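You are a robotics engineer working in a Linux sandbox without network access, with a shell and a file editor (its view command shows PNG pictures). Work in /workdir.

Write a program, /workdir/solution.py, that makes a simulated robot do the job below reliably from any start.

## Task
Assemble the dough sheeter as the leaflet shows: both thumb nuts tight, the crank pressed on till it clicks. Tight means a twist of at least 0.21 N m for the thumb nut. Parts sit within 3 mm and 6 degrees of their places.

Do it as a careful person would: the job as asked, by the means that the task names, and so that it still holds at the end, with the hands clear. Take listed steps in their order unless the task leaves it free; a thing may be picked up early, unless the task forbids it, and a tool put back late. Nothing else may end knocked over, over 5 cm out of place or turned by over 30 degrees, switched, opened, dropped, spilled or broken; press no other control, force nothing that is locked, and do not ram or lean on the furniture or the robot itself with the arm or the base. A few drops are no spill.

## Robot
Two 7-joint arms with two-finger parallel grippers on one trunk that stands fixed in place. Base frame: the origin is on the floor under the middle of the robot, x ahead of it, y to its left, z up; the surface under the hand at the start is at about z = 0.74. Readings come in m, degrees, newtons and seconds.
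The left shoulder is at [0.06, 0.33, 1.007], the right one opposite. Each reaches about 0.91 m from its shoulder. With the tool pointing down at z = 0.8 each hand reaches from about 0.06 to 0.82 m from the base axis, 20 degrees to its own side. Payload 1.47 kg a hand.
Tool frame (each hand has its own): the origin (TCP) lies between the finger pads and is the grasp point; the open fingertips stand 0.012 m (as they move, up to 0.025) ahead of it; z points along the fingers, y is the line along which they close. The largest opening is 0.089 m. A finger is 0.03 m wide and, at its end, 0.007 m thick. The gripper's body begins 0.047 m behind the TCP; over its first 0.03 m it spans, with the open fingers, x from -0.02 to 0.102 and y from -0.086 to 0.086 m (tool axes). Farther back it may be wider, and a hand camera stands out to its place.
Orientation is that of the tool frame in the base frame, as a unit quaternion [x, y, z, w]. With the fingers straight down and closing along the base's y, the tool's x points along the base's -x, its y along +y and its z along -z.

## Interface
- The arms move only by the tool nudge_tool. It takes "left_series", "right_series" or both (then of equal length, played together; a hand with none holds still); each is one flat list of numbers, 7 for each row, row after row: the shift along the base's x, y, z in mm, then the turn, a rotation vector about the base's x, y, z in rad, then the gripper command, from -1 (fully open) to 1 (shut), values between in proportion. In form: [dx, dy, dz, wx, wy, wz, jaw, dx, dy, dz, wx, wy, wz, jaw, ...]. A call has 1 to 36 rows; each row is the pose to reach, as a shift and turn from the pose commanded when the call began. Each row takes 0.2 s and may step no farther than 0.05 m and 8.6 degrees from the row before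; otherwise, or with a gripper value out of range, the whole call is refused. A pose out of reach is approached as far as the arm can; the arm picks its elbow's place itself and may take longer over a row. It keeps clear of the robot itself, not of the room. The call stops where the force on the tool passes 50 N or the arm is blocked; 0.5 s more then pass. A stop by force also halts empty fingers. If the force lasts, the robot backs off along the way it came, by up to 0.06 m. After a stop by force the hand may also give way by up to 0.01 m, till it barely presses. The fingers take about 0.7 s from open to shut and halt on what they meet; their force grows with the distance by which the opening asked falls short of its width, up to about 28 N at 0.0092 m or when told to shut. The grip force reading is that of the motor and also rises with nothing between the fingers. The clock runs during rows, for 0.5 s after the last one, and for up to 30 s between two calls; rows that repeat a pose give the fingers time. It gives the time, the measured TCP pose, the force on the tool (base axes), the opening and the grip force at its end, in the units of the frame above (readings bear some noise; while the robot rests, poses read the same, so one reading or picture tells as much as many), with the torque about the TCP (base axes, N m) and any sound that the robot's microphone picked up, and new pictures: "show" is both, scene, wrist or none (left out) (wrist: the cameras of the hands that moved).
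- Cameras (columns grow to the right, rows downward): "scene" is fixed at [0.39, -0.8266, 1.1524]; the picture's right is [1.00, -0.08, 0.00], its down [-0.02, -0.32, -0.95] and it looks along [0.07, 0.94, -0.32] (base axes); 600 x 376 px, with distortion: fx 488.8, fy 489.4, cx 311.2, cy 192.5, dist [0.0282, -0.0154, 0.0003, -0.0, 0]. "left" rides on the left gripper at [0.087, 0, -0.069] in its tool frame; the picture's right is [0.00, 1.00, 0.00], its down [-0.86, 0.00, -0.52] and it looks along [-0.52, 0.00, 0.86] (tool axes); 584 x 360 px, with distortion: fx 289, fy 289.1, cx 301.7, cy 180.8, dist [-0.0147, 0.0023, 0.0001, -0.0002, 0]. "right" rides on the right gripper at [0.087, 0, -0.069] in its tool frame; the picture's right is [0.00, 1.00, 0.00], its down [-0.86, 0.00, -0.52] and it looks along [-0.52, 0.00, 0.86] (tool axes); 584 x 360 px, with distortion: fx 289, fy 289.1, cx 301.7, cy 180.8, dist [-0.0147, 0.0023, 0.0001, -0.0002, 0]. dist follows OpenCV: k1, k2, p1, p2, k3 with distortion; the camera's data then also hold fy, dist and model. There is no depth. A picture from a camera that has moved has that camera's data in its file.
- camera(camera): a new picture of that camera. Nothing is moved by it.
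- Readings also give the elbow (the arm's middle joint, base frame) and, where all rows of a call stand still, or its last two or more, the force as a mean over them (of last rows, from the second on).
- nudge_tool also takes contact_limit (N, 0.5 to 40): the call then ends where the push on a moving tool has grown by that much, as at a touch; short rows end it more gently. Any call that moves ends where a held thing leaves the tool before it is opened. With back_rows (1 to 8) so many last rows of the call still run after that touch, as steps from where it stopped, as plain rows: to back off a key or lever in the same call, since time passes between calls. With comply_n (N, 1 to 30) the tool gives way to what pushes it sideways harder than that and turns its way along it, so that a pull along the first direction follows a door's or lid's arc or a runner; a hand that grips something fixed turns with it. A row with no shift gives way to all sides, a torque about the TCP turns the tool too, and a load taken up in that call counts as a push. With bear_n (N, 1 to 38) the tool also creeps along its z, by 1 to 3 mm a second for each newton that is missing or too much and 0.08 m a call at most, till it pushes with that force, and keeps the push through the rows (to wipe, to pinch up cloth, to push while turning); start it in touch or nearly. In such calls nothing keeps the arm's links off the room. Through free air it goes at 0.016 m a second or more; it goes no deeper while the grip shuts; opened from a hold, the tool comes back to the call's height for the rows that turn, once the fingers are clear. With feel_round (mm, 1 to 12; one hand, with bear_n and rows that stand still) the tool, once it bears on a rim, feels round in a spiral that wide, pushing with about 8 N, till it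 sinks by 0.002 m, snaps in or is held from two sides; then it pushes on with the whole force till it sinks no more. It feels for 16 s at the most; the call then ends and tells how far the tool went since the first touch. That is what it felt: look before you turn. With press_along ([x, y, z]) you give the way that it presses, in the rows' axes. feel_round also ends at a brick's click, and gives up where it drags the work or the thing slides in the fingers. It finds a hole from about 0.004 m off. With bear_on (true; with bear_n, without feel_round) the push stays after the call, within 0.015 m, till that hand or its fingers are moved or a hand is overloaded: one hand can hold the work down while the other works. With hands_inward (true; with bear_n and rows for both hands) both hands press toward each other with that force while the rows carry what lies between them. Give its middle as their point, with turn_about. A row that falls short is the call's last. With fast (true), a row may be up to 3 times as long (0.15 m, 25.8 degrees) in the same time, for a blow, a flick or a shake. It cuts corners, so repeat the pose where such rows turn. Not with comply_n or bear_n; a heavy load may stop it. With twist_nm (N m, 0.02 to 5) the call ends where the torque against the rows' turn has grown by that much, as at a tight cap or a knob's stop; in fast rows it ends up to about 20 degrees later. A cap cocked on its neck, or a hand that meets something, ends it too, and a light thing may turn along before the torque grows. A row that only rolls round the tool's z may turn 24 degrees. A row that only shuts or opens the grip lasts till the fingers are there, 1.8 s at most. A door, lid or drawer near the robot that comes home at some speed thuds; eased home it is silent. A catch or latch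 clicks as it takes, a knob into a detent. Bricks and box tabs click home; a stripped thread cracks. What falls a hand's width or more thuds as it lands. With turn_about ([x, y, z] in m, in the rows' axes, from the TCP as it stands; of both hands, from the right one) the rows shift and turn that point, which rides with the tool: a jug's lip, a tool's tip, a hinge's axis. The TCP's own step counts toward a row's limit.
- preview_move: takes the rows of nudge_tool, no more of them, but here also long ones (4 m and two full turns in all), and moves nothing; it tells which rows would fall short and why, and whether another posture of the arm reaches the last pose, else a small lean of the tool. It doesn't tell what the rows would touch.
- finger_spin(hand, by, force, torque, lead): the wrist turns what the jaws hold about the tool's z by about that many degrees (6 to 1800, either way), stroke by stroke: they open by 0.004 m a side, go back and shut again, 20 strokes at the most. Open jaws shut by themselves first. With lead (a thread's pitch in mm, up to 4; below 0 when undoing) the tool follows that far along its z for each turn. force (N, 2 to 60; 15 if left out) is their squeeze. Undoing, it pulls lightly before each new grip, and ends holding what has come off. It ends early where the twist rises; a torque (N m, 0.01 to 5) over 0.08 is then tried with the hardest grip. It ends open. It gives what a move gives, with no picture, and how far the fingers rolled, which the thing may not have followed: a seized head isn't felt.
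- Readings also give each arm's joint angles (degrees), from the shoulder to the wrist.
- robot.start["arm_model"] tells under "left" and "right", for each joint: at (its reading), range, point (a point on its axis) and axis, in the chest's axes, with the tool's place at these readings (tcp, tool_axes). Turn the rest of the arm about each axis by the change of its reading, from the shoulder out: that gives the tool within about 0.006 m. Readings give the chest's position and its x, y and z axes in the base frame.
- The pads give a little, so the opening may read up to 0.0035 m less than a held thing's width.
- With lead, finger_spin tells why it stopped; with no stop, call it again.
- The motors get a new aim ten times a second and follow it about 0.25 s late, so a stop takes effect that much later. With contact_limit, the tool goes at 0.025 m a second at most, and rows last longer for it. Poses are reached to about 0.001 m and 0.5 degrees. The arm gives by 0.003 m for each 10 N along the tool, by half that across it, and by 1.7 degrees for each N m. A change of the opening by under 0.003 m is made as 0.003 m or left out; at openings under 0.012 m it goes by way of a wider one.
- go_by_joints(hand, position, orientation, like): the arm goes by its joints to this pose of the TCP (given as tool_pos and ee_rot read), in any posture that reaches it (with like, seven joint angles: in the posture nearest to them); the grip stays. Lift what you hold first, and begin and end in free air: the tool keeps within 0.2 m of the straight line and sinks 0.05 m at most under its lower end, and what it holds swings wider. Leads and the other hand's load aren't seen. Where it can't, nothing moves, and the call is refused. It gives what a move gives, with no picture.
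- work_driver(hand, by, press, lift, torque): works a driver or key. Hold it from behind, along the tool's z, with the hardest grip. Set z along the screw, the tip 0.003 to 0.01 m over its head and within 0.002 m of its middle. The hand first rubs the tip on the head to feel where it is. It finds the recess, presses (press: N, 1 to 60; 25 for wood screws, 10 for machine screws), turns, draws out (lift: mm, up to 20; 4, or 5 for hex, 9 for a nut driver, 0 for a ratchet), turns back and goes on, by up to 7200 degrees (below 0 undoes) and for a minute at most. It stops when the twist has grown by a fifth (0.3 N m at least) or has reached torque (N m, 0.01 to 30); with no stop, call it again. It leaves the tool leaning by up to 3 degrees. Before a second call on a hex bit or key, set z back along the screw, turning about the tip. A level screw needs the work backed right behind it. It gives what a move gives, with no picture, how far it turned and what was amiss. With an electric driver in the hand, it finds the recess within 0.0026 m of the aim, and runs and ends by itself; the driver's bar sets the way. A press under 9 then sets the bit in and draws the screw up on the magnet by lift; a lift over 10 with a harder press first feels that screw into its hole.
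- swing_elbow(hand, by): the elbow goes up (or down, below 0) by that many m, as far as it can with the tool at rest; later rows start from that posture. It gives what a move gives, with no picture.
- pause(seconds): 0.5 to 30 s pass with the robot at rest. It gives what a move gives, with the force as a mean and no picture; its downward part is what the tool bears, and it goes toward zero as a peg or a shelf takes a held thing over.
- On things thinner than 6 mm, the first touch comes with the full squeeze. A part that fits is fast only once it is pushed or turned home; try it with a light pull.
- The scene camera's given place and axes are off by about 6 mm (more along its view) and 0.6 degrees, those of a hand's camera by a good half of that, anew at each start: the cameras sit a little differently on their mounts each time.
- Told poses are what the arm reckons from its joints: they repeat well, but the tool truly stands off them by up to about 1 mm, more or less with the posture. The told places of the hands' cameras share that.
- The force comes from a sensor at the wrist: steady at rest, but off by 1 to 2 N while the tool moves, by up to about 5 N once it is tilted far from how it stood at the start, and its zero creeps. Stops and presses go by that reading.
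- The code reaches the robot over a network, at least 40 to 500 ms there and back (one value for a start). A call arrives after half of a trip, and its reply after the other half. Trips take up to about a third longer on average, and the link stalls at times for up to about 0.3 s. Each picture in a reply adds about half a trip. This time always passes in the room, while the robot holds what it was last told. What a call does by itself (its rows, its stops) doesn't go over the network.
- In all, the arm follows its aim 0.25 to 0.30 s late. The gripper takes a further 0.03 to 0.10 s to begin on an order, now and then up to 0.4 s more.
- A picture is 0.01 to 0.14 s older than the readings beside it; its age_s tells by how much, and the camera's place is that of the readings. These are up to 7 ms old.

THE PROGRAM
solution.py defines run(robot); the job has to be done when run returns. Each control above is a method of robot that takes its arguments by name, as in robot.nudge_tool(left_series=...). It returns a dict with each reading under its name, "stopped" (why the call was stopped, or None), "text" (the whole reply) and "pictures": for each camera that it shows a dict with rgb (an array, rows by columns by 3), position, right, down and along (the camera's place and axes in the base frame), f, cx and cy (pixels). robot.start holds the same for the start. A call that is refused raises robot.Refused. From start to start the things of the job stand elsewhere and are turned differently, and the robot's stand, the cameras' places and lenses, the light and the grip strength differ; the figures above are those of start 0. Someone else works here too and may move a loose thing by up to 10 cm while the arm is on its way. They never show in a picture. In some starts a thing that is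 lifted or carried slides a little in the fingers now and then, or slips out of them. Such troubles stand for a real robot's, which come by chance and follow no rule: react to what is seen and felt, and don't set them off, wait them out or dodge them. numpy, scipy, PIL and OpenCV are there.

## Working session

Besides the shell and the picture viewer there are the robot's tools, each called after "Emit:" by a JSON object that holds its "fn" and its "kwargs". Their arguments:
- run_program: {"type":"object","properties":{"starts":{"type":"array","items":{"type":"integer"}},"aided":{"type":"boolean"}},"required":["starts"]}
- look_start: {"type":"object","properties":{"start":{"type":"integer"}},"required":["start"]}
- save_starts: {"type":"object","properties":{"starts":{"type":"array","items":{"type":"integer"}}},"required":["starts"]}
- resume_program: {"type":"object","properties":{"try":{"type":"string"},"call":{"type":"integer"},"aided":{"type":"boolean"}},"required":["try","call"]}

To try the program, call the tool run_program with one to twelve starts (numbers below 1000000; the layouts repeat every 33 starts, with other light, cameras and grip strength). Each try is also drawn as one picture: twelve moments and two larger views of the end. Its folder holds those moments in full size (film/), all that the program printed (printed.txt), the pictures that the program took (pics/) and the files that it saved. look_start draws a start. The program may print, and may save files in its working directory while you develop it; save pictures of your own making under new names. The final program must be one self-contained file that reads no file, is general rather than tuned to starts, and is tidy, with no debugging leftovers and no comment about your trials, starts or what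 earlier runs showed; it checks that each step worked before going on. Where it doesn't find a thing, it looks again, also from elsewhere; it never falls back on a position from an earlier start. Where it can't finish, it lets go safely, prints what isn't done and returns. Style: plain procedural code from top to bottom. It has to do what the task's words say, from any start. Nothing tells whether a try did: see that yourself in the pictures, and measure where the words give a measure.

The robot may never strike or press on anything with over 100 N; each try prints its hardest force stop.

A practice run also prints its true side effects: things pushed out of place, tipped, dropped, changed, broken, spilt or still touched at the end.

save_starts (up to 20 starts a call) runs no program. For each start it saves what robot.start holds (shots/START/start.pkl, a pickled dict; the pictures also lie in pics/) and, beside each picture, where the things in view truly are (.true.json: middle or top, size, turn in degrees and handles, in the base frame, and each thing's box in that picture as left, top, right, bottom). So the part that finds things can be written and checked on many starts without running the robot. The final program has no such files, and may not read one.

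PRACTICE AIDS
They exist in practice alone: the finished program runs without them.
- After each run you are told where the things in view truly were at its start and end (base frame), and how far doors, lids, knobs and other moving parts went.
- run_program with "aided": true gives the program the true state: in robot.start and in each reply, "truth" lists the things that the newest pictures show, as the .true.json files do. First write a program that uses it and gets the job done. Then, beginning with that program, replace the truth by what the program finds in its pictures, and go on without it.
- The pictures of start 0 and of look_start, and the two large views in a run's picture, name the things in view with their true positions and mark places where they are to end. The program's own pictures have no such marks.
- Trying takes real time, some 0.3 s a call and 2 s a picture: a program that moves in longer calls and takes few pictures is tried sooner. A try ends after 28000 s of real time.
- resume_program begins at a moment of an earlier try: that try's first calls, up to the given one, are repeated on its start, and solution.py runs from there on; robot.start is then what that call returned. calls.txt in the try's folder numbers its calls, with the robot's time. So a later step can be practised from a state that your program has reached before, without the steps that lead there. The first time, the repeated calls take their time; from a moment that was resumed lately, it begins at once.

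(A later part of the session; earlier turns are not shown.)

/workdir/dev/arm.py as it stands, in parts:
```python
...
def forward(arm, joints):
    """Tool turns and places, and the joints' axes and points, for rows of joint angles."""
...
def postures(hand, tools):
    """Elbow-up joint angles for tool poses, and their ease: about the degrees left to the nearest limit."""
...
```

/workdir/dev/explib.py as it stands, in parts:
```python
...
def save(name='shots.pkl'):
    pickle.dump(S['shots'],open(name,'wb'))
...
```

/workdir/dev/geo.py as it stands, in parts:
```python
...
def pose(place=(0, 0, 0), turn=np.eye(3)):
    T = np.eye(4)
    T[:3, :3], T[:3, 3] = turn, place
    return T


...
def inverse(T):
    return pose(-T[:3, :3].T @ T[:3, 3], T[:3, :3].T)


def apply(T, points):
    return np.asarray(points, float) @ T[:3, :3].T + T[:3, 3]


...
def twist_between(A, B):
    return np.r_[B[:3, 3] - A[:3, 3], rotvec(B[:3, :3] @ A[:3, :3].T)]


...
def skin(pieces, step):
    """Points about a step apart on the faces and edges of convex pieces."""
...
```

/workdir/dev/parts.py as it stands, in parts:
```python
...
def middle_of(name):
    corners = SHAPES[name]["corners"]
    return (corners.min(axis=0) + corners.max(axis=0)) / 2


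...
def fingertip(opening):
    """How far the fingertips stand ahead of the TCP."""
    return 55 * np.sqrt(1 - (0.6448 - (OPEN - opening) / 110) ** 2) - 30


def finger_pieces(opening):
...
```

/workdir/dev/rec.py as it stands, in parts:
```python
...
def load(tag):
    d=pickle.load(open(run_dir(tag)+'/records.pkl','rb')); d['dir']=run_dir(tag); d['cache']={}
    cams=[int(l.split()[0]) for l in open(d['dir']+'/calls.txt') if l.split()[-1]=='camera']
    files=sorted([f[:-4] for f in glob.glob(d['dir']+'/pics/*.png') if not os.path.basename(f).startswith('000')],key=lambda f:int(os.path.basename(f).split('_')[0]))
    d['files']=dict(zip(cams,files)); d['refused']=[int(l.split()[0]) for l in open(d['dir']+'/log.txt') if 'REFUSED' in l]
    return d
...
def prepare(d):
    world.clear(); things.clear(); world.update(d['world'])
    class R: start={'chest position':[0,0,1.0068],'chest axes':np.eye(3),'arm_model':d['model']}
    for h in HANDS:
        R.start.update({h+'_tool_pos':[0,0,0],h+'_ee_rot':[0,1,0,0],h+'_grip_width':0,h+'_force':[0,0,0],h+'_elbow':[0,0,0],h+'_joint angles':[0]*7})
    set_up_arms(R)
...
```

```bash
cd /workdir/runs/019_start70; ls; python3 -c "
from PIL import Image
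a=Image.open('probe_scene.png').resize((1200,752),Image.LANCZOS); a.save('/workdir/tmp/l.png')"; cd ../../dev; cat plan.py
```

```text
calls.txt
film
film.png
pics
printed.txt
probe_left.png
probe_right.png
probe_scene.png
solution.py
from see import *

# ----------------------------------------------------------------------------------------------------------------
# Choosing a hand and a grip, and where to set a part down when it cannot go to its seat in one move
# ----------------------------------------------------------------------------------------------------------------


def pinch(axis, width, xs, ys, zs, sideways=9):
    """Two opposite faces that the fingers can close on, given by the patch midway between them."""
    return {"axis": axis, "width": width, "sideways": sideways,
            "patch": np.unique(box(*(np.linspace(*ends, 11) for ends in (xs, ys, zs))), axis=0)}


def bearing_pinches(height):
    xs, ys, zs, flat = (-17, 17), (-11.5, 11.5), (-height / 2, height / 2), (0, 0)
    return [pinch(Y, 23, xs, flat, zs), pinch(X, 34, flat, ys, zs, 5), pinch(Z, height, xs, ys, flat)]


# A part is mounted by its first pinch; the others serve to turn it over.
PINCHES = {
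    "bottom bearing": bearing_pinches(18), "middle bearing": bearing_pinches(40), "top bearing": bearing_pinches(25),
    "white roller": [pinch(X, 36, (0, 0), (-55, 55), (-5, 5), 24)],
    "steel roller": [pinch(X, 36, (0, 0), (-55, 55), (-5, 5), 24)],
    "feed plate": [pinch(Y, 4, (-34, 34), (57.75, 57.75), (4.3, 21.3), 14)],
    "top bridge": [pinch(X, 46, (0, 0), (-65, 65), (0, BRIDGE_THICK), 16)],
    "thumb nut": [pinch(Y, 27.2, (-1, 1), (0, 0), (-3.2, 8), 13)],
    "flour duster": [pinch(Y, 37, (-4, 4), (0, 0), (-12, 23.7))],
    "crank handle": [pinch(Y, 10.2, (-6.3, 6.3), (-17.4, -17.4), (-43, -12), 1),
                     pinch(Z, 22, (-4, 4), (-66, -26), (-55, -55), 6)],
}
ROUND = {"white roller": Y, "steel roller": Y, "thumb nut": Z, "flour duster": Z}
# The turns that leave a part as it is.
SYMMETRIES = {name: [np.eye(3), rot(Z, 180)] for name in PINCHES} | {
    name: [rot(axis, angle) for angle in range(0, 360, 15)] for name, axis in ROUND.items()} | {
    "middle bearing": [np.eye(3), rot(X, 180), rot(Y, 180), rot(Z, 180)], "crank handle": [np.eye(3)]}
# From how high a part may slide down into its seat, where the hand has no room to take it all the way.
SLIDES = {"bottom bearing": 45, "middle bearing": 40, "top bearing": 10, "thumb nut": 3, "feed plate": 3}
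# How much wider than a part the fingers open, and how far they step away from the bridge as they leave the crank.
GAP, SIDESTEP = 9.0, 3.0


@functools.cache
def grips(name):
    """All ways to hold a part: the tool's poses in the part's axes, the widths, costs, and which will do to mount."""
    shape, found = SHAPES[name], []
    for number, faces in enumerate(PINCHES[name]):
        axis, patch, width = faces["axis"], faces["patch"], faces["width"]
        ways = [rot(axis, angle) @ (X if axis[2] else -Z) for angle in range(0, 360, 15)]
        tools = np.array([pose(patch.mean(axis=0), np.c_[np.cross(y, z), y, z]) @ pose((x, 0, depth - fingertip(width)))
                          for z in ways for y in (axis, -axis) for depth in np.arange(-12, 19, 2.0)
                          for x in np.linspace(-1, 1, 7 if name == "thumb nut" else 5) * faces["sideways"]])
        on_pad = np.einsum("nij,npi->npj", tools[:, :3, :3], patch - tools[:, None, :3, 3]) - Z * fingertip(width)
        covered = np.clip(np.min([PAD_HALF - abs(on_pad[..., 0]), -on_pad[..., 2], on_pad[..., 2] + PAD_LENGTH],
                                 axis=0) / 3, 0, 1)
        share = covered.sum(axis=1) / covered.sum(axis=1).max()
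        lever = np.linalg.norm(covered @ patch / (covered.sum(axis=1)[:, None] + 1e-6) - patch.mean(axis=0), axis=1)
        cost = 3 * (1 - share) ** 2 + lever / 40 + abs(on_pad[..., 0].mean(axis=1)) / 40 + 0.3 * (number > 0)
        good = np.flatnonzero(share > 0.25)
        hand = np.vstack([finger_points(round(width + 2)), finger_points(round(width + GAP)), BODY_POINTS]) + 2 * Z
        for k in good:
            points = apply(tools[k], hand)
            points = points[((points > shape["corners"].min(axis=0)) & (points < shape["corners"].max(axis=0))).all(axis=1)]
            if not len(points) or depth_outside(shape, points).min() > 0:
                found.append((tools[k], width, cost[k], number == 0))
    return dict(zip(("pose", "width", "cost", "mounts"), (np.array(column) for column in zip(*found))))


def some(table, index):
    return {key: column[index] for key, column in table.items()}


def equivalents(name, T):
    """The poses in which a part fills the same space as at T."""
    axis = T[:3, :3] @ ROUND.get(name, 0 * Z)
    if np.linalg.norm(axis[:2]) > 0.1:
        T = pose(T[:3, 3], swing(T[:3, :3] @ PINCHES[name][0]["axis"], np.cross(Z, axis)) @ T[:3, :3])
        T = T if T[:3, :3] @ ROUND[name] @ axis > 0 else T @ pose(turn=rot(PINCHES[name][0]["axis"], 180))
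    return np.array([T @ pose(turn=turn) for turn in SYMMETRIES[name]])


def seat_poses(name, seat):
    if name == "crank handle":
        return np.array([world["frame"] @ seat @ pose(turn=rot(Y, angle)) for angle in range(-120, 121, 15)])
    return equivalents(name, world["frame"] @ seat)


def options(held, poses, maps, most_tilt, most_lift=0, hands=HANDS):
    """For each hand, each of a part's poses and each grip: what it costs to have the hand there, and its pose."""
    tools = (poses[:, None] @ held["pose"]).reshape(-1, 4, 4)
    widths, tilts = np.tile(held["width"], len(poses)), np.degrees(np.arccos(np.clip(-tools[:, 2, 2], -1, 1)))
    cost = np.full(len(tools), np.inf)
    for width in np.unique(widths):
        k = np.flatnonzero((widths == width) & (tilts < most_tilt) & (abs(tools[:, 2, 1]) < 0.55))
        lifts = lifts_needed(maps, tools[k], (width, width + GAP), most_lift)
        costs = lifts / (3 + most_lift / 1.5) + (1.3, 0.3, 0)
        cost[k] = costs.min(axis=1) + 1.8 * tilts[k] / most_tilt + 2 * abs(tools[k, 2, 1])
        tools[k, 2, 3] += np.nan_to_num(lifts[np.arange(len(k)), costs.argmin(axis=1)], posinf=0)
    k, costs = np.flatnonzero(np.isfinite(cost)), np.full((len(HANDS), len(tools)), np.inf)
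    for hand in hands if len(k) else ():
        ease = reach(hand, tools[k])[1]
        costs[HANDS.index(hand), k] = np.where(ease > 6, cost[k] + np.maximum(0, 35 - ease) / 15, np.inf)
    return costs.reshape(len(HANDS), len(poses), -1), tools.reshape(len(poses), -1, 4, 4)


def pick_options(name, T, maps, failed=()):
    """For each hand and grip: the least cost of picking a part up that way, and the part's pose that goes with it."""
    poses = equivalents(name, T)
    costs, tools = options(grips(name), poses, maps, 63)
    for tool in failed:
        costs += 2 * ((abs(tools[..., :3, :3] - tool[:3, :3]).max(axis=(2, 3)) < 0.4)
                      & (np.linalg.norm(tools[..., :3, 3] - tool[:3, 3], axis=2) < 15))
    return costs.min(axis=1) + grips(name)["cost"], poses[costs.argmin(axis=1)]


def mount_options(name, seat, held, maps, hands=HANDS, leeway=0):
    if name == "crank handle":
        hands, seat = set(hands) & {"right"}, shifted(seat, -SIDESTEP * Y)
    return options(held, seat_poses(name, seat), maps, 34 + 2 * leeway, SLIDES.get(name, 0) + leeway, hands)


def resting(name, down):
    """A part's pose with that side down, above the origin and standing on its level."""
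    turn = swing(down, -Z)
    return pose(-turn @ middle_of(name) * (1, 1, 0) - Z * (SHAPES[name]["corners"] @ turn[2]).min(), turn)


def rest_options(name, picks):
    """The ways in which a part, picked up at these costs, can be set down in the open: the most upright first."""
    held, found = grips(name), []
    for down in RESTS[name] + [X, -X] * (name == "feed plate"):
        T = resting(name, down)
        tools = T @ held["pose"]
        tilts = np.degrees(np.arccos(np.clip(-tools[:, 2, 2], -1, 1)))
        lowest = np.array([(hand_cloud((round(width), round(width + GAP)))[0] @ tool[2, :3]).min() + tool[2, 3]
                           for tool, width in zip(tools, held["width"])])
        costs = picks + np.where((tilts < 63) & (lowest > -3.5) & (abs(tools[:, 2, 1]) < 0.1),
                                 tilts / 60 + np.maximum(0, 1.2 - lowest) / 3, np.inf)
        upright = max((T[:3, :3] @ turn)[2, 2] for turn in SYMMETRIES[name]) if name != "crank handle" else 1
        for hand, cost in zip(HANDS, costs):
            best = np.argsort(cost)[:8]
            if np.isfinite(cost[best[0]]):
                found.append((round(1 - upright), cost[best[0]], hand, T, best[np.isfinite(cost[best])]))
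    return sorted(found, key=lambda option: option[:2])


def in_the_way(places, margin):
    """Whether places (frame's axes) lie under the feed plates or in the swing of the crank."""
    x, y = abs(places[..., 0]) - margin, places[..., 1]
    return ((x < 108) & (abs(y) < 100 + margin)) | ((x < 70) & (y < 0) & (y > -185 - margin))


def free_spots(name, maps):
    """Open places on the board, well apart from each other, with how crowded each is."""
    grid = np.array([(x, y, 0) for x in range(-140, 91, 10) for y in range(-380, 381, 10)], float)
    radius = np.linalg.norm(SHAPES[name]["corners"] - middle_of(name), axis=1).max()
    spots = apply(world["frame"], grid[~in_the_way(grid, radius + 5)])
    distances = cv2.distanceTransform((maps[0] < board_level() + 2).astype(np.uint8), cv2.DIST_L2, 5)
    room = height_at(distances, spots) - radius
    found = []
    for k in np.argsort(-room - 5 * chance.random(len(room))):
        if room[k] > 8 and len(found) < 12 and all(np.linalg.norm(spots[k] - spot) > 70 for spot, _ in found):
            found.append((spots[k], max(0, 60 - room[k]) / 40))
    return found


def stagings(name, picks, maps):
    """A few good moves that set a part down in the open, as upright as can be."""
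    spots, found = free_spots(name, maps), []
    for lean, _, hand, T, index in rest_options(name, picks) if spots else ():
        if len(found) >= 6 and lean > found[-1]["lean"]:
            break
        poses = np.array([pose(spot, rot(Z, yaw)) @ T for spot, _ in spots for yaw in range(0, 360, 30)])
        side = HANDS.index(hand)
        costs = options(some(grips(name), index), poses, maps, 63, 5, [hand])[0][side] + picks[side, index]
        costs += (np.repeat([crowded for _, crowded in spots], 12) + 0.3 * chance.random(len(poses)))[:, None]
        for _ in range(4):
            p, g = np.unravel_index(costs.argmin(), costs.shape)
            if np.isfinite(costs[p, g]):
                found.append({"hand": hand, "grip": index[g], "spot": poses[p], "cost": costs[p, g], "lean": lean})
            costs[p // 12 * 12:p // 12 * 12 + 12] += 1
            costs[p % 12::12] += 1.5
            costs[p] = np.inf
    return sorted(found, key=lambda move: (move["lean"], move["cost"]))[:8]


def plan(thing, seat):
    """The next move for a loose thing on its way to a seat (or just into the open, with no seat); or None."""
    name, maps = thing["name"], relief(bodies(thing))
    held, mounts = grips(name), np.full((len(HANDS), len(grips(name)["cost"])), np.inf)
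    if seat is not None:
        mounts[:, held["mounts"]] = mount_options(name, seat, some(held, held["mounts"]), maps)[0].min(axis=1)
    picks, poses = pick_options(name, thing["pose"], maps, thing.get("failed", ()))
    picks[HANDS.index(world["turn"])] -= 0.4
    side, grip = np.unravel_index((picks + mounts).argmin(), picks.shape)
    best = {"hand": HANDS[side], "grip": grip, "spot": None, "cost": (picks + mounts).min()}
    for move in stagings(name, picks, maps) if best["cost"] > 8 else ():
        if move["cost"] + 3 < best["cost"]:
            after = pick_options(name, move["spot"], maps)[0]
            rest = (after + mounts).min()
            if not np.isfinite(rest):
                rest = min([20 + 10 * lean + cost for lean, cost, *_ in rest_options(name, after)], default=80)
            if move["cost"] + 2 + rest < best["cost"]:
                best = move | {"cost": move["cost"] + 2 + rest}
    if not np.isfinite(best["cost"]):
        return None
    return best | {"pose": poses[HANDS.index(best["hand"]), best["grip"]], "grip": some(held, best["grip"])}
```

View /workdir/tmp/l.png

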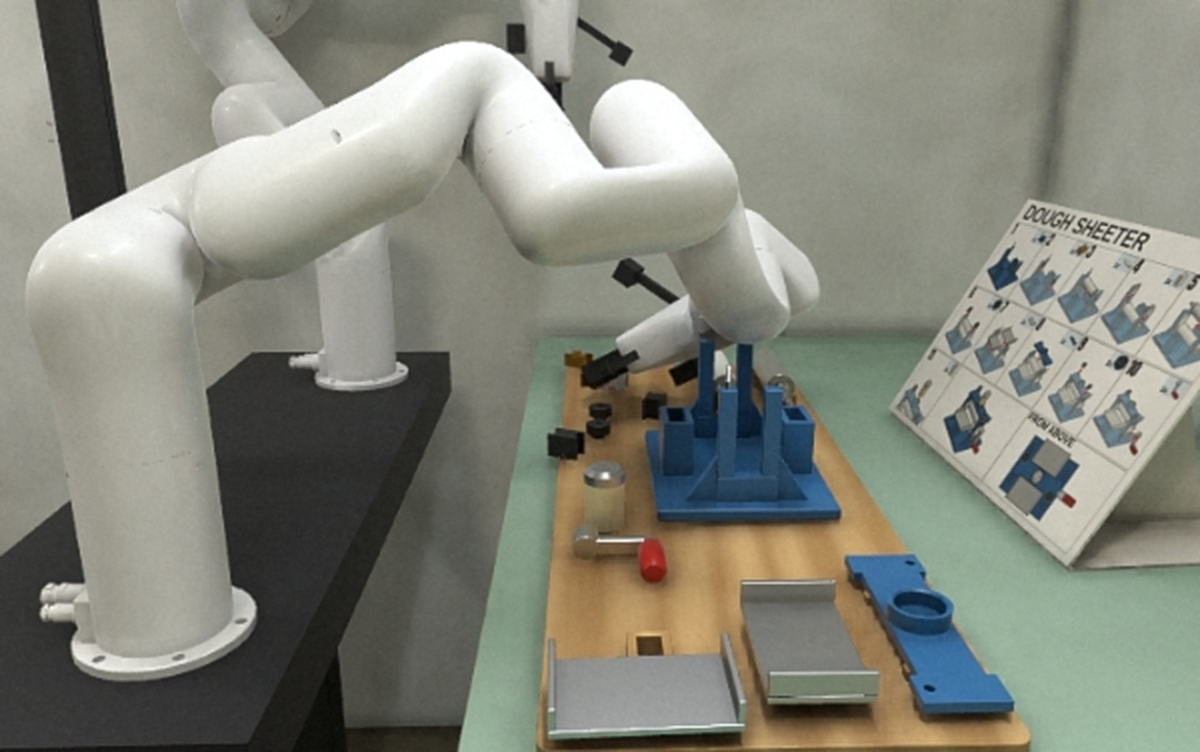

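```bash
cd /workdir/runs; awk '$1>=518 && $1<=546' 018_start72/log.txt | grep -vE "plan|search" | cut -c1-250 | sed 's/head pan, tilt: [^|]*| //; s/; the commanded pose now lies on the row.s line, as far along as the tool got//'; echo; awk '$1>=936 && $1<=990' 018_start72/log.txt | grep -vE "plan|search" | sed 's/head pan, tilt: [^|]*| //; s/; the commanded pose now lies on the row.s line, as far along as the tool got//' | cut -c1-170; cd ../dev; cat rec.py; python3 rec.py 18_72 203:middle 205:middle
```

```text
 518  886   refind top bearing (515, 518) [0.0 0.4 0.3 0.2 -0.0 1.5] 0.51 err[-0.2 0.1 -0.1]t0
 518  886  =inspect True
 518  886  pick_up: right top bearing<-50.3 148.9 12.6|0 0 -144>s0.52 <-50.3 148.9 12.6|0 0 -144> grip(w23 c0.8 tip[0.0 0.0 -6.0] z[0.0 0.0 -1.0])
 524  904   refind top bearing (524) [-0.5 0.0 -1.1 0.7 -0.1 -0.6] 0.55 err[-0.7 0.1 -1.3]t0
 526  908   >>  stopped in row 4 (right hand): TOUCH right at [-51.4 148.7 55.8] F [-0.3 1.4 1.0] w 31.70
 527  909  =pick_up False
 527  909  inspect: top bearing<-50.3 148.9 12.6|0 0 -144>s0.52
 537  928   refind top bearing (534, 537) [0.1 0.2 0.2 -0.0 0.2 0.0] 0.59 err[-0.1 0.2 0.0]t0
 537  928  =inspect True
 537  928  pick_up: left top bearing<-50.2 149.1 12.8|0 0 36>s0.59 <-50.2 149.1 12.8|-0 0 -144> grip(w23 c0.8 tip[0.0 0.0 -6.0] z[0.0 0.0 -1.0])
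 542  941   refind top bearing (542) [-0.2 -0.5 -0.1 -0.0 -0.0 -0.4] 0.57 err[-0.3 -0.3 -0.1]t0
 544  944   >>  stopped in row 3 (left hand): TOUCH left at [-50.4 148.6 57.0] F [-0.9 0.4 1.9] w 31.70
 545  946  =pick_up False
 545  946  inspect: top bearing<-70.8 332.5 11.6|-0 0 -122>s0.47

 938 2039   >>  stopped in row 5 (left hand): TOUCH left at [-0.1 115.8 139.3] F [0.2 1.2 0.8] w 0.00
 938 2039   press_crank:
 939 2043    >>  heard: snap right at [30.3 -119.5 124.3] F [-3.6 -23.2 1.1] w 11.20
 940 2044   =press_crank True
 941 2046   jaws right 18.20 -> 18.00 F [-0.5 -0.4 0.1]
 946 2054  =release None
 946 2054  make_fast: crank handle<1.3 -105.4 97.0|-0 -104 1>s0.00 <0.0 -104.5 98.0|0 0 0>
 949 2057   refind frame (949) [0.6 1.9 0.0 0.1 -0.1 0.4] 0.47 
 949 2057   refind crank handle (949) [-0.3 -2.2 -0.7 -0.1 8.1 0.4] 0.38 err[-1.3 -1.0 0.3]t90
 949 2057   see_in_seat right crank handle<-0.3 -106.7 97.3|-0 8 0>s0.00 <0.0 -104.5 98.0|0 0 0> -> <-0.3 -106.7 97.3|-0 8 0>
 949 2057  =make_fast True
 949 2057 =install True
 949 2057 install: flour duster <0.0 0.0 160.0|0 0 0>
 949 2057  inspect: flour duster<-144.7 -101.8 28.7|-0 -0 129>s0.46
 956 2068   refind flour duster (953, 956) [-0.7 1.5 -0.6 0.5 0.8 0.2] 0.40 err[-0.9 0.0 0.2]t0
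 956 2068  =inspect True
 956 2068  pick_up: left flour duster<-145.0 -100.2 28.1|-0 0 -153>s0.44 <-145.0 -100.2 28.1|0 0 -93> grip(w37 c0.1 tip[-0.0 0.0 -12.1] z[0.0 0.0 -1.0])
 962 2090   refind flour duster (962) [0.9 0.9 0.5 -0.1 0.0 -1.7] 0.54 err[0.4 1.0 0.7]t0
 965 2095   jaws left 0 -> 36.40 F [-0.1 0.5 1.1]
 966 2097  =pick_up True
 966 2097  put_in: left <0.0 0.0 160.0|0 0 0>
 966 2097   choose_goal left <0.0 0.0 160.0|0 0 0> -> (<0.0 0.0 160.0|0 0 -30>, 0.00)
 969 2101   refind flour duster (969) [0.0 0.3 -0.2 -0.0 -0.0 -0.0] 0.57 err[-0.8 0.0 0.7]t0
 971 2104   refind flour duster (971) [0.1 -0.0 0.1 -0.1 -0.1 -0.0] 0.58 err[-0.8 0.7 0.2]t0
 971 2104   line_up left <0.0 0.0 160.0|0 0 0> -> (<0.4 1.0 171.5|-174 47 0>, 0.00)
 973 2107   >>  stopped in row 5 (left hand): TOUCH left at [0.5 1.4 182.6] F [0.2 0.7 0.2] w 36.40
 973 2107   feel_round: left [0.0 -0.0 1.0]
 974 2125    >>  the left tool went since the first touch: [-0.0008, 0.0024, 0.0] | head pan, tilt: [6.4, 60.0] left at [-0.1 3.8 172.6] F [-1.5 -7.2 8.0] w 36.40
 974 2125   =feel_round None
 974 2125  =put_in True
 974 2125  release: left
 975 2127   jaws left 45.00 -> 45.40 F [0.1 0.1 0.7]
 977 2130  =release None
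 977 2130  make_fast: flour duster<0.3 3.8 160.9|-1 -1 -28>s0.00 <0.0 0.0 160.0|0 0 0>
 981 2134   refind flour duster (981) [0.6 2.7 1.8 -0.4 -1.1 0.0] 0.48 err[-0.2 -0.6 1.9]t0
 984 2138   refind flour duster (981, 984) [0.5 2.9 1.6 -0.5 0.1 0.1] 0.40 err[-0.3 -0.4 1.7]t0
 987 2146   refind flour duster (981, 984, 987) [0.3 2.8 1.0 -0.1 -0.2 0.1] 0.42 err[-0.5 -0.5 1.1]t0
 987 2146   see_in_seat left flour duster<0.3 2.8 161.0|-0 -0 0>s0.00 <0.0 0.0 160.0|0 0 0> -> <0.3 2.8 161.0|-0 -0 0>
 987 2146  =make_fast False
 987 2146  inspect: flour duster<0.3 2.8 161.0|-0 -0 0>s0.00
import pickle,json,glob,sys,os
from job import *
from tools import overlay,around,sheet
def run_dir(tag):
    r,s=tag.split('_'); return f'/workdir/runs/{int(r):03d}_start{s}'
def load(tag):
    d=pickle.load(open(run_dir(tag)+'/records.pkl','rb')); d['dir']=run_dir(tag); d['cache']={}
    cams=[int(l.split()[0]) for l in open(d['dir']+'/calls.txt') if l.split()[-1]=='camera']
    files=sorted([f[:-4] for f in glob.glob(d['dir']+'/pics/*.png') if not os.path.basename(f).startswith('000')],key=lambda f:int(os.path.basename(f).split('_')[0]))
    d['files']=dict(zip(cams,files)); d['refused']=[int(l.split()[0]) for l in open(d['dir']+'/log.txt') if 'REFUSED' in l]
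    return d
def view_of(d,m):
    key=m['call']
    if key not in d['cache']:
        f=d['files'][key-sum(k<key for k in d['refused'])]
        p=json.load(open(f+'.json')); p['rgb']=cv2.imread(f+'.png')[:,:,::-1]
        d['cache'][key]=make_view(p)['image']
    v=dict(m,image=d['cache'][key]); v['covered']=finger_mask(v); return v
def prepare(d):
    world.clear(); things.clear(); world.update(d['world'])
    class R: start={'chest position':[0,0,1.0068],'chest axes':np.eye(3),'arm_model':d['model']}
    for h in HANDS:
        R.start.update({h+'_tool_pos':[0,0,0],h+'_ee_rot':[0,1,0,0],h+'_grip_width':0,h+'_force':[0,0,0],h+'_elbow':[0,0,0],h+'_joint angles':[0]*7})
    set_up_arms(R)
def known_of(r): return [(SHAPES[n],T) for n,T in r['known']]
def scenes_of(d,r):
    if r['frame'] is not None: world['frame']=r['frame']
    return [scene(view_of(d,m),known_of(r)) for m in r['views']]
def recs(d,call,name=None,kind=None):
    return [r for r in d['records'] if r['views'][-1]['call']==call and (r['name']!='frame' if name is None else r['name']==name) and kind in (None,r['kind'])]
def draw(v,name,T,known=(),half=None,size=420,plain=False):
    c=apply(T,middle_of(name)); dep=project(v,c)[1]
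    half=half or min(260,1.5*np.linalg.norm(np.ptp(SHAPES[name]['corners'],axis=0))/2*289/dep+15)
    return overlay(v,[] if plain else [(SHAPES[name],T)],scale=size/2/half,crop=around(v,c,half),others=known,gain=1.15)
if __name__=='__main__':
    d=load(sys.argv[1]); ims=[]; labels=[]
    for a in sys.argv[2:]:
        call,_,name=a.partition(':'); r=recs(d,int(call),name or None)[-1]
        v=view_of(d,r['views'][-1]); ims.append(draw(v,r['name'],r['pose'],known_of(r))); labels.append(f"{call} {r['name']} {r['share']:.2f}")
    sheet(ims,min(3,len(ims)),labels=labels)Traceback (most recent call last):
  File "/workdir/dev/rec.py", line 38, in <module>
    call,_,name=a.partition(':'); r=recs(d,int(call),name or None)[-1]
                                    ~~~~~~~~~~~~~~~~~~~~~~~~~~~~~~^^^^
IndexError: list index out of range
```

View /workdir/tmp/l.png

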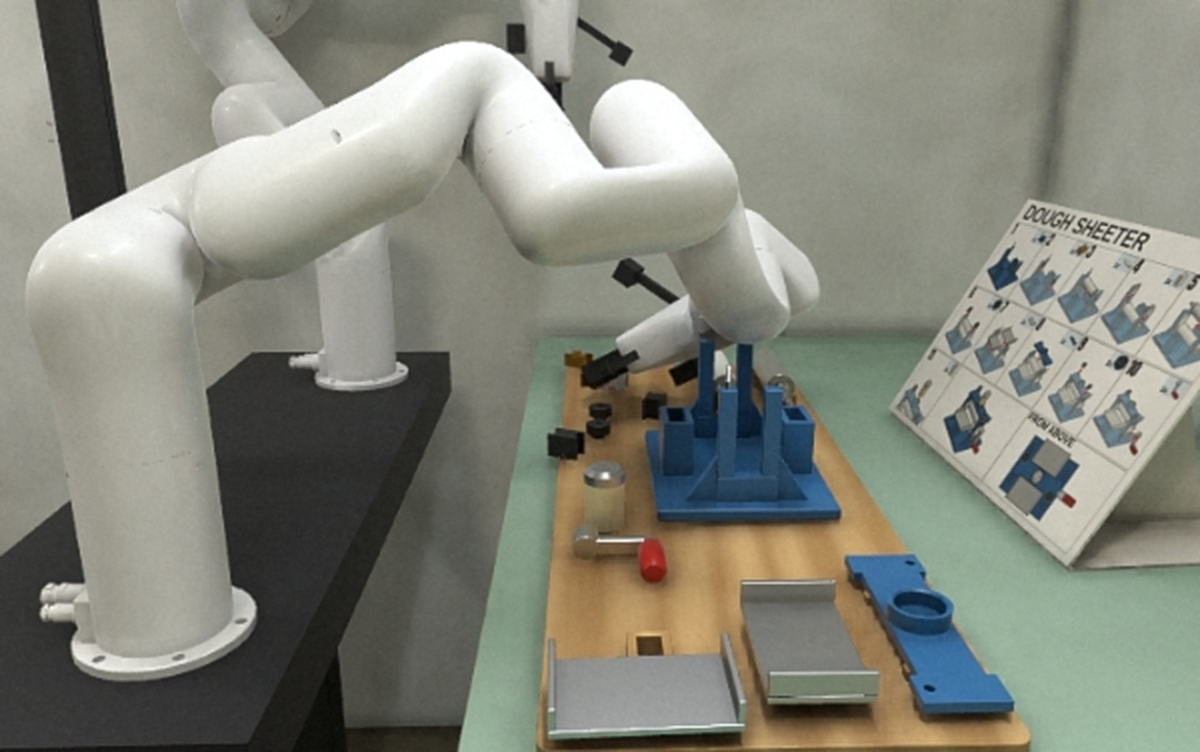

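```bash
cd /workdir/dev; export OMP_NUM_THREADS=1 OPENBLAS_NUM_THREADS=1; cat > r6.py <<'E'
from rec import *
np.set_printoptions(suppress=True,precision=1,linewidth=200)
d=load('18_72'); prepare(d)
for place,rv in (((-51.4,148.7,55.8),(-171,-56,0)),((-50.4,148.6,57.0),(56,-171,0))):
    T=pose(place,Rotation.from_rotvec(np.radians(rv)).as_matrix())
    obst=np.vstack([skin(SHAPES['frame']['pieces'],1.5),apply(pose((0,0,98)),skin(SHAPES['steel roller']['pieces'],1.5))])
    loc=apply(inverse(T),obst)
    for k,p in enumerate(finger_pieces(31.7)+BODY_PIECES):
        dist,idx=cKDTree(skin([p],1.5)).query(loc)
        j=dist.argmin()
        if dist[j]<14: print(k,round(dist[j],1),'frame',obst[j],'tool',loc[j])
    print()
print(fingertip(31.7))
m=d['model']['right']; a=arms['right']
J=np.array([[14.7,64.9,37.3,70.8,22.3,76.3,-120.2]])
turn,place,axes,points=forward(a,J)
print(place,points[0],axes[0].round(2),sep='\n')
T=pose(place[0],turn[0]); print(apply(inverse(T),points[0]))
print(postures('right',T))
E
python3 r6.py; python3 rec.py 18_72 "203:middle bearing" "205:middle bearing"
```

```text
7 5.8 frame [-23.1  91.5 110.5] tool [-11.   62.8 -54.8]
8 12.4 frame [-28.2  91.5 123. ] tool [-15.1  59.8 -67.3]

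3 5.8 frame [-23.   91.5 112. ] tool [ 11.8 -62.2 -55. ]
8 11.9 frame [-28.2  91.5 123. ] tool [ 15.9 -59.1 -66. ]

24.57627143731972
[[403.6 169.4 801.4]]
[[  60.  -330.  1006.8]
 [  60.  -330.  1006.8]
 [ 316.6 -262.7 1131.1]
 [ 325.7 -227.4 1093.3]
 [ 540.    15.4  957.5]
 [ 540.    15.4  957.5]
 [ 516.3  104.8  876.1]]
[[ 0.   0.   1. ]
 [-0.2  1.   0. ]
 [ 0.9  0.2  0.4]
 [-0.5  0.7  0.6]
 [ 0.5  0.7 -0.5]
 [-0.1  0.7  0.8]
 [-0.8  0.4 -0.5]]
[[ 203.5 -603.9  -59.5]
 [ 203.5 -603.9  -59.5]
 [ 216.7 -417.8 -285.4]
 [ 188.7 -382.8 -258.1]
 [  38.2  -65.7 -246.8]
 [  38.2  -65.7 -246.8]
 [  -0.     0.  -149.8]]
(array([[  36.7,   58.8,    0. ,   68.3,   52.7,   88.5, -133. ]]), array([40.3]))
```

View /workdir/tmp/l.png

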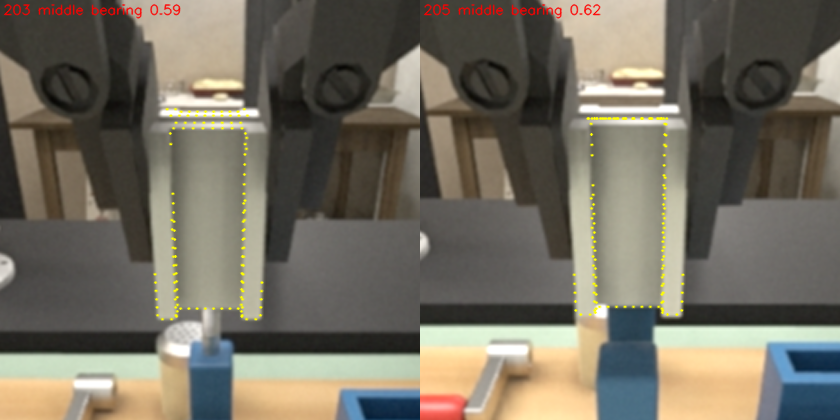

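```bash
cd /workdir/dev; export OMP_NUM_THREADS=1 OPENBLAS_NUM_THREADS=1; grep -n "def doubt" -A6 see.py; cat r4.py; cat > r7.py <<'E'
from rec import *
np.set_printoptions(suppress=True,precision=1,linewidth=200)
def tw(A,B): t=twist_between(A,B); return np.r_[t[:3],np.degrees(t[3:])]
def true_of(r,T):
    c=apply(T,middle_of(r['name'])); ts=[t for t in r['truth'] if t['name']==r['name']]
    if not ts: return None
    t=min(ts,key=lambda t:np.linalg.norm(1000*np.array(t['centre'])-c)); return c-1000*np.array(t['centre']),t['tilt']
if __name__=='__main__':
  E={}
  for tag in sys.argv[1:]:
    d=load(tag)
    for r in d['records']:
        if r['kind']=='refind' and len(r['args'])==3:
            t=tw(r['start'],r['pose']); e=true_of(r,r['pose']); 
            if e is None: continue
            tilt=np.degrees(np.arccos(abs(r['pose'][2,2])))
            E.setdefault(r['name'],[]).append(np.r_[e[0],r['share']])
            if np.linalg.norm(t[:3])>1.8 or np.linalg.norm(t[3:])>2 or np.linalg.norm(e[0])>1.8: print(tag,r['views'][0]['call'],r['name'],t,round(r['share'],2),'err',e[0],'tilt',round(tilt),'true',e[1])
  for n,e in E.items(): e=np.array(e); print(n,len(e),e[:,:3].mean(0),e[:,:3].std(0),'share min %.2f'%e[:,3].min())
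E
python3 r7.py 18_{68..73}
```

```text
303:def doubt(name, T, poses):
304-    """What poses lose in share for being far from T; things sink more readily than they move sideways."""
305-    shift = apply_each(poses, middle_of(name)[None])[:, 0] - apply(T, middle_of(name))
306-    turn = np.linalg.norm(poses[:, :3, :3] - T[:3, :3], axis=(1, 2))
307-    return 0.09 * np.tanh(np.linalg.norm(shift * (0.22, 0.22, 0.06), axis=1) + 2 * turn)
308-
309-
from rec import *
import see,time
np.set_printoptions(precision=1,suppress=True,linewidth=200)
tag=sys.argv[1]; calls=[int(c) for c in sys.argv[2:]]
d=load(tag); prepare(d); rng=np.random.default_rng(1); tot=bad=0; t0=time.time()
for r in d['records']:
    c=r['views'][-1]['call']
    if r['kind']!='refind' or r['name']=='frame' or c not in calls or len(r['args'])!=3: continue
    world['frame']=r['frame']
    sc=[scene(view_of(d,m),known_of(r),0.7) for m in r['views']]; tool=r['views'][0]['tool']
    T0,s0=refind(r['name'],r['start'],sc,*r['args']); out=[]
    for k in range(6):
        tw=np.r_[rng.uniform(-8,8),0,rng.uniform(-8,8),0,np.radians(rng.uniform(-12,12))*(k%2),0]
        if k<3: tw=np.r_[0,0,-rng.uniform(2,10),0,0,0]
        S=tool@twisted(np.eye(4),tw)@inverse(tool)@T0
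        T,s=refind(r['name'],S,sc,*r['args'])
        c0=middle_of(r['name']); e=np.linalg.norm(apply(T,c0)-apply(T0,c0)); a=apart(T,T0)[1]
        if r['name'] in ROUND: a=np.degrees(np.arccos(min(1,(T[:3,:3]@ROUND[r['name']])@(T0[:3,:3]@ROUND[r['name']]))))
        ok=e<1.5 and a<2.5; tot+=1; bad+=not ok
        out.append(f"{'ok' if ok else 'BAD'} {e:.1f}/{a:.0f} {s:.2f}")
    print(c,r['name'][:9],f'{s0:.2f} |',' | '.join(out))
print(bad,tot,(time.time()-t0)/tot)
18_68 148 bottom bearing [ 0.4  0.   0.5  0.3 -0.2 -0.2] 0.69 err [1.1 1.1 1.7] tilt 0 true 0
18_68 150 bottom bearing [-0.1 -0.  -0.1  0.1  0.1  0. ] 0.64 err [1.4 1.3 1.7] tilt 0 true 0
18_68 177 white roller [ 0.   0.2  0.1  0.3  0.  -0.1] 0.46 err [0.4 1.6 2.2] tilt 0 true 90
18_68 179 white roller [ 0. -0. -0. -0.  0. -0.] 0.46 err [1.  1.7 2. ] tilt 0 true 90
18_68 207 middle bearing [-0.1  0.   0.2 -0.1 -0.1  0.2] 0.49 err [0.5 1.  2. ] tilt 0 true 0
18_68 209 middle bearing [-0.  -0.   0.   0.  -0.1 -0. ] 0.49 err [0.3 0.9 1.7] tilt 1 true 0
18_68 237 middle bearing [ 0.1  0.   0.  -0.1 -0.2 -0.1] 0.57 err [1.1 1.  2.4] tilt 0 true 0
18_68 239 middle bearing [-0.   0.   0.  -0.   0.  -0.1] 0.52 err [1.5 0.7 2.3] tilt 0 true 0
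18_68 266 steel roller [ 0.1  0.1 -0.5 -0.1  0.  -0.1] 0.35 err [0.6 1.6 1.7] tilt 0 true 90
18_68 268 steel roller [-0.  -0.1 -0.  -0.2  0.  -0.1] 0.39 err [0.7 1.1 1.9] tilt 0 true 90
18_68 294 top bearing [ 0.1  0.   0.1  0.1 -0.1 -0.1] 0.58 err [1.3 0.7 2.5] tilt 0 true 0
18_68 296 top bearing [ 0.1  0.   0.1  0.  -0.  -0. ] 0.57 err [ 1.3 -0.   2.3] tilt 1 true 0
18_68 322 top bearing [ 0.2  0.   0.2  0.2 -0.3 -0.1] 0.47 err [0.9 1.  1.3] tilt 0 true 0
18_68 324 top bearing [-0.1  0.  -0.1  0.1  0.5 -0.1] 0.5 err [1.3 1.1 2. ] tilt 0 true 0
18_68 414 top bridge [-0.1  0.  -1.3  0.5  0.   0.1] 0.45 err [ 0.1 -0.6 -1.9] tilt 0 true 0
18_68 497 thumb nut [ 0.2 -0.2  0.2  1.2  2.3  0. ] 0.52 err [0.6 0.1 0.2] tilt 3 true 1
18_68 590 flour duster [-0.5  0.3 -0.7 -0.3 -0.4 -0. ] 0.63 err [0.7 0.7 1.7] tilt 1 true 0
18_68 592 flour duster [ 0.1 -0.   0.1 -0.1 -0.  -0. ] 0.61 err [0.2 1.1 1.4] tilt 0 true 0
18_69 80 bottom bearing [1.1 0.1 0.5 0.1 0.2 0.1] 0.64 err [1.5 0.3 2.7] tilt 0 true 0
18_69 82 bottom bearing [ 0.1 -0.   0.1 -0.  -0.1  0. ] 0.57 err [1.2 0.8 2.7] tilt 1 true 0
18_69 108 bottom bearing [-0.1  0.  -0.3  0.   0.4 -0. ] 0.54 err [-1.2  0.6  2.1] tilt 0 true 0
18_69 110 bottom bearing [-0.2 -0.   0.  -0.   0.   0. ] 0.51 err [-0.4  0.4  1.7] tilt 0 true 0
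18_69 117 bottom bearing [-0.1  0.   0.   0.  -0.1  0. ] 0.52 err [-1.3  0.4  1.9] tilt 0 true 0
18_69 119 bottom bearing [-0.1 -0.   0.   0.1  0.1  0. ] 0.51 err [-1.4  0.3  1.6] tilt 0 true 0
18_69 145 white roller [-0.   0.  -0.4  0.2 -0.   0.1] 0.43 err [0.9 1.7 2.7] tilt 0 true 90
18_69 147 white roller [-0.  -0.   0.1 -0.1  0.   0. ] 0.46 err [0.6 1.6 3.1] tilt 0 true 90
18_69 174 middle bearing [ 1.9 -0.1 -5.7  0.1  1.5 -0.1] 0.47 err [-0.   0.5  2.9] tilt 2 true 2
18_69 177 middle bearing [ 0.   0.  -0.  -0.   0.1  0. ] 0.43 err [0.1 0.7 2.4] tilt 0 true 0
18_69 179 middle bearing [-0.  -0.   0.   0.  -0.1 -0.1] 0.46 err [0.1 0.5 2.1] tilt 0 true 0
18_69 207 middle bearing [ 0.3  0.1 -0.3 -0.2  0.1 -0. ] 0.58 err [1.3 0.9 2.1] tilt 90 true 90
18_69 230 middle bearing [ 0.1 -0.7 -0.5  3.3 -0.1 -0. ] 0.63 err [0.5 3.1 1.8] tilt 3 true 3
18_69 252 middle bearing [ 0.5  0.1  0.4 -0.   0.1  0. ] 0.5 err [0.9 0.5 2.9] tilt 0 true 0
18_69 254 middle bearing [-0.1 -0.  -0.  -0.   0.1  0.1] 0.52 err [1.  0.4 2.7] tilt 0 true 0
18_69 281 steel roller [-0.   0.5 -0.3  0.7  0.  -0.1] 0.36 err [0.  1.7 2.3] tilt 1 true 91
18_69 283 steel roller [-0.   0.   0.2 -0.1 -0.  -0. ] 0.37 err [0.2 1.2 2.9] tilt 0 true 90
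18_69 393 top bearing [-0.4  0.2  0.1  0.1  0.3 -0. ] 0.55 err [-1.5  0.2  1.1] tilt 0 true 0
18_69 527 feed plate [-0.   0.1 -0.1  0.   0.  -0. ] 0.64 err [ 0.8 -0.4  2.3] tilt 0 true 0
18_69 587 thumb nut [ 0.1 -0.3  0.3 -0.5 -0.3  0. ] 0.56 err [ 0.9 -2.2  1.8] tilt 1 true 2
18_69 589 thumb nut [ 0.  -0.2  0.1  0.2 -0.1 -0. ] 0.59 err [ 1.  -2.1  1.8] tilt 0 true 3
18_69 632 thumb nut [-0.  -0.3  0.3  1.1 -1.9  0. ] 0.44 err [-0.3 -0.2  0.2] tilt 2 true 4
18_70 79 bottom bearing [ 0.2  0.2 -2.3 -0.1  0.8 -0. ] 0.6 err [-0.   0.2  1.1] tilt 90 true 90
18_70 259 middle bearing [ 0.2  0.1 -0.  -0.2  0.3  0.2] 0.62 err [0.9 0.1 2. ] tilt 0 true 180
18_70 350 top bearing [-0.1 -0.1 -2.  -0.1  0.6  0. ] 0.46 err [-0.1 -0.3  0.8] tilt 1 true 0
18_70 410 feed plate [ 0.1 -0.1 -3.7 -0.2  0.8 -0.1] 0.49 err [-0.6 -0.3 -0. ] tilt 1 true 1
18_70 471 top bridge [-0.1  0.2 -2.9  0.2  0.1 -0.1] 0.49 err [ 0.  -1.2 -1.1] tilt 0 true 0
18_70 473 top bridge [ 0.   0.   0.  -0.1  0.1  0. ] 0.49 err [-0.5 -1.3 -1.3] tilt 0 true 0
18_71 200 white roller [ 0.1  0.3 -3.3  0.5  0.  -0.2] 0.46 err [ 0.2 -0.3  0.5] tilt 1 true 90
18_71 365 top bearing [-0.6  0.1 -2.6  0.1  0.3  0.1] 0.52 err [1.4 0.6 0.5] tilt 0 true 0
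18_71 397 feed plate [-0.1  0.2 -5.5 -0.7  0.4  0. ] 0.5 err [0.6 0.7 0.1] tilt 1 true 1
18_71 432 feed plate [ 0.4  0.  -3.   0.3 -0.8 -0.1] 0.48 err [ 0.6 -0.4 -0.6] tilt 1 true 1
18_72 205 middle bearing [-0.5  0.  -0.9  0.1 -8.1 -0. ] 0.62 err [ 0.3  0.3 -0.3] tilt 8 true 0
18_72 325 middle bearing [-0.9  0.  -1.1 -0.  -8.3 -0.1] 0.6 err [-0.2  0.4 -1. ] tilt 8 true 0
18_72 690 top bridge [-0.   0.  -0.  -0.1 -0.  -0. ] 0.45 err [-0.6 -0.6 -2.2] tilt 0 true 1
18_72 862 thumb nut [ 0.1 -0.3 -0.7  3.2 -0.2 -0. ] 0.55 err [ 0.4 -0.4 -1. ] tilt 3 true 1
18_72 929 crank handle [-0.1  0.1 -0.5 -0.2 -0.3  0. ] 0.55 err [-1.  -0.5 -1.7] tilt 75 true 88
18_73 444 feed plate [-0.1 -0.1 -0.1 -0.1  0.1 -0.1] 0.64 err [ 0.2 -1.3 -1.5] tilt 0 true 1
18_73 508 thumb nut [ 0.1 -0.   0.2  1.5 -1.5  0. ] 0.54 err [-0.1 -0.2 -0.5] tilt 2 true 0
bottom bearing 31 [0.1 0.1 0.8] [0.7 0.5 0.8] share min 0.47
white roller 13 [0.2 0.3 1. ] [0.4 1.1 1. ] share min 0.43
middle bearing 46 [0.3 0.3 0.7] [0.5 0.6 1.1] share min 0.43
steel roller 12 [0.2 0.4 1.4] [0.3 0.8 0.7] share min 0.35
top bearing 26 [0.  0.1 0.8] [0.8 0.5 0.7] share min 0.43
feed plate 27 [ 0.1 -0.2  0.4] [0.5 0.5 0.8] share min 0.38
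top bridge 12 [-0.1 -0.2 -1.2] [0.4 0.6 0.6] share min 0.44
thumb nut 25 [ 0.3 -0.2  0.3] [0.4 0.7 0.6] share min 0.43
crank handle 12 [-0.4 -0.5 -0.4] [0.4 0.3 0.6] share min 0.55
flour duster 16 [-0.2  0.   0.5] [0.4 0.5 0.6] share min 0.47
```

Emit:
{"fn": "resume_program", "kwargs": {"try": "018_start70", "call": 492}}

```text
start 70: the program ran to its end; ended at 921 s after 3 calls; force stops 0; side effects: pressed on wallx+ with the arm or base; picture: runs/020_start70/film.png
truly, at the start (base frame, m): bottom bearing middle [0.682, 0.16, 0.751], turned -37.0 degrees; bottom bearing middle [0.363, 0.347, 0.761], turned 54.0 degrees; middle bearing middle [0.469, 0.395, 0.751], turned -71.0 degrees; middle bearing middle [0.41, 0.241, 0.772], turned -104.0 degrees; top bearing middle [0.353, 0.001, 0.765], turned 65.0 degrees; top bearing middle [0.457, 0.127, 0.765], turned -16.0 degrees; white roller middle [0.544, 0.21, 0.779], turned 0.0 degrees; steel roller middle [0.614, 0.199, 0.779], turned 0.0 degrees; feed plate middle [0.525, -0.41, 0.772], turned -90.0 degrees; feed plate middle [0.412, -0.458, 0.77], turned 2.0 degrees; top bridge middle [0.618, -0.37, 0.77], turned -90.0 degrees; flour duster middle [0.392, -0.175, 0.78], turned 136.0 degrees; thumb nut middle [0.388, 0.056, 0.76], turned -74.0 degrees; thumb nut middle [0.391, 0.116, 0.76], turned 45.0 degrees; crank handle middle [0.403, -0.255, 0.763], turned 0.0 degrees; sheeter frame middle [0.525, -0.07, 0.825], turned -90.0 degrees
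truly, at the end (base frame, m): bottom bearing middle [0.525, -0.155, 0.801], turned -90.0 degrees; middle bearing middle [0.469, 0.395, 0.751], turned -71.0 degrees; middle bearing middle [0.526, -0.154, 0.83], turned -90.0 degrees; top bearing middle [0.353, 0.001, 0.765], turned 65.0 degrees; white roller middle [0.544, 0.21, 0.779], turned 0.0 degrees; steel roller middle [0.614, 0.199, 0.779], turned 0.0 degrees; feed plate middle [0.584, -0.069, 0.826], turned -90.0 degrees; feed plate middle [0.466, -0.069, 0.826], turned 90.0 degrees; top bridge middle [0.525, -0.07, 0.886], turned -90.0 degrees; flour duster middle [0.392, -0.175, 0.78], turned 136.0 degrees; thumb nut middle [0.388, 0.056, 0.76], turned -74.0 degrees; thumb nut middle [0.391, 0.116, 0.76], turned 45.0 degrees; crank handle middle [0.403, -0.255, 0.763], turned 0.0 degrees
t: 920.0
left_tool_pos: [0.3307, 0.3454, 1.134]
left_ee_rot: [0.999, 0.022, -0.011, -0.021]
left_force: [0.4, 1.0, 0.1]
left_ft_torque: [-0.14, 0.04, 0.02]
left_grip_width: 0.0887
left_gripper_force: 0.0
left_joint angles: [32.2, -40.3, -19.5, 120.8, -14.6, 99.6, 17.6]
left_elbow: [-0.059, 0.4259, 1.2621]
right_tool_pos: [0.3301, -0.4793, 1.0897]
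right_ee_rot: [1.0, 0.001, 0.001, -0.001]
right_force: [-0.3, 0.0, -0.5]
right_ft_torque: [-0.01, -0.03, 0.02]
right_grip_width: 0.0887
right_gripper_force: 0.0
right_joint angles: [-7.6, -34.3, -15.1, 126.4, -8.3, 87.0, -19.8]
right_elbow: [-0.0639, -0.3271, 1.278]
left joints allow a turn about the tool's z of: [270.0, -270.0]
the left forearm leant on something, up to 98 N
chest position: [-0.0001, 0.0, 1.007]
chest axes: [[1.0, 0.0, -0.0001], [0.0, 1.0, -0.0001], [0.0001, 0.0001, 1.0]]
hardest press of base, trunk or arm so far: 98 N
stops so far: 2
stopped in row 15 (left hand): the arm was blocked (forearm on something outside); the commanded pose is now the measured one
{'position': array([ 0.3824, -0.9955,  1.1416]), 'right': array([ 0.9995, -0.0307,  0.    ]), 'down': array([-0.0094, -0.3069, -0.9517]), 'along': array([ 0.0292,  0.9513, -0.307 ]), 'f': 490.9, 'cx': 311.2, 'cy': 192.5, 'fy': 491.4, 'dist': array([ 0.0282, -0.0154,  0.0003, -0.    ,  0.    ]), 'model': 'radial', 'age_s': 0.072}
```

```bash
cd /workdir/runs/020_start70; python3 -c "
from PIL import Image
a=Image.open('probe_scene.png').resize((900,564),Image.LANCZOS); a.save('/workdir/tmp/l.png')"
```

```text
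(no output)
```

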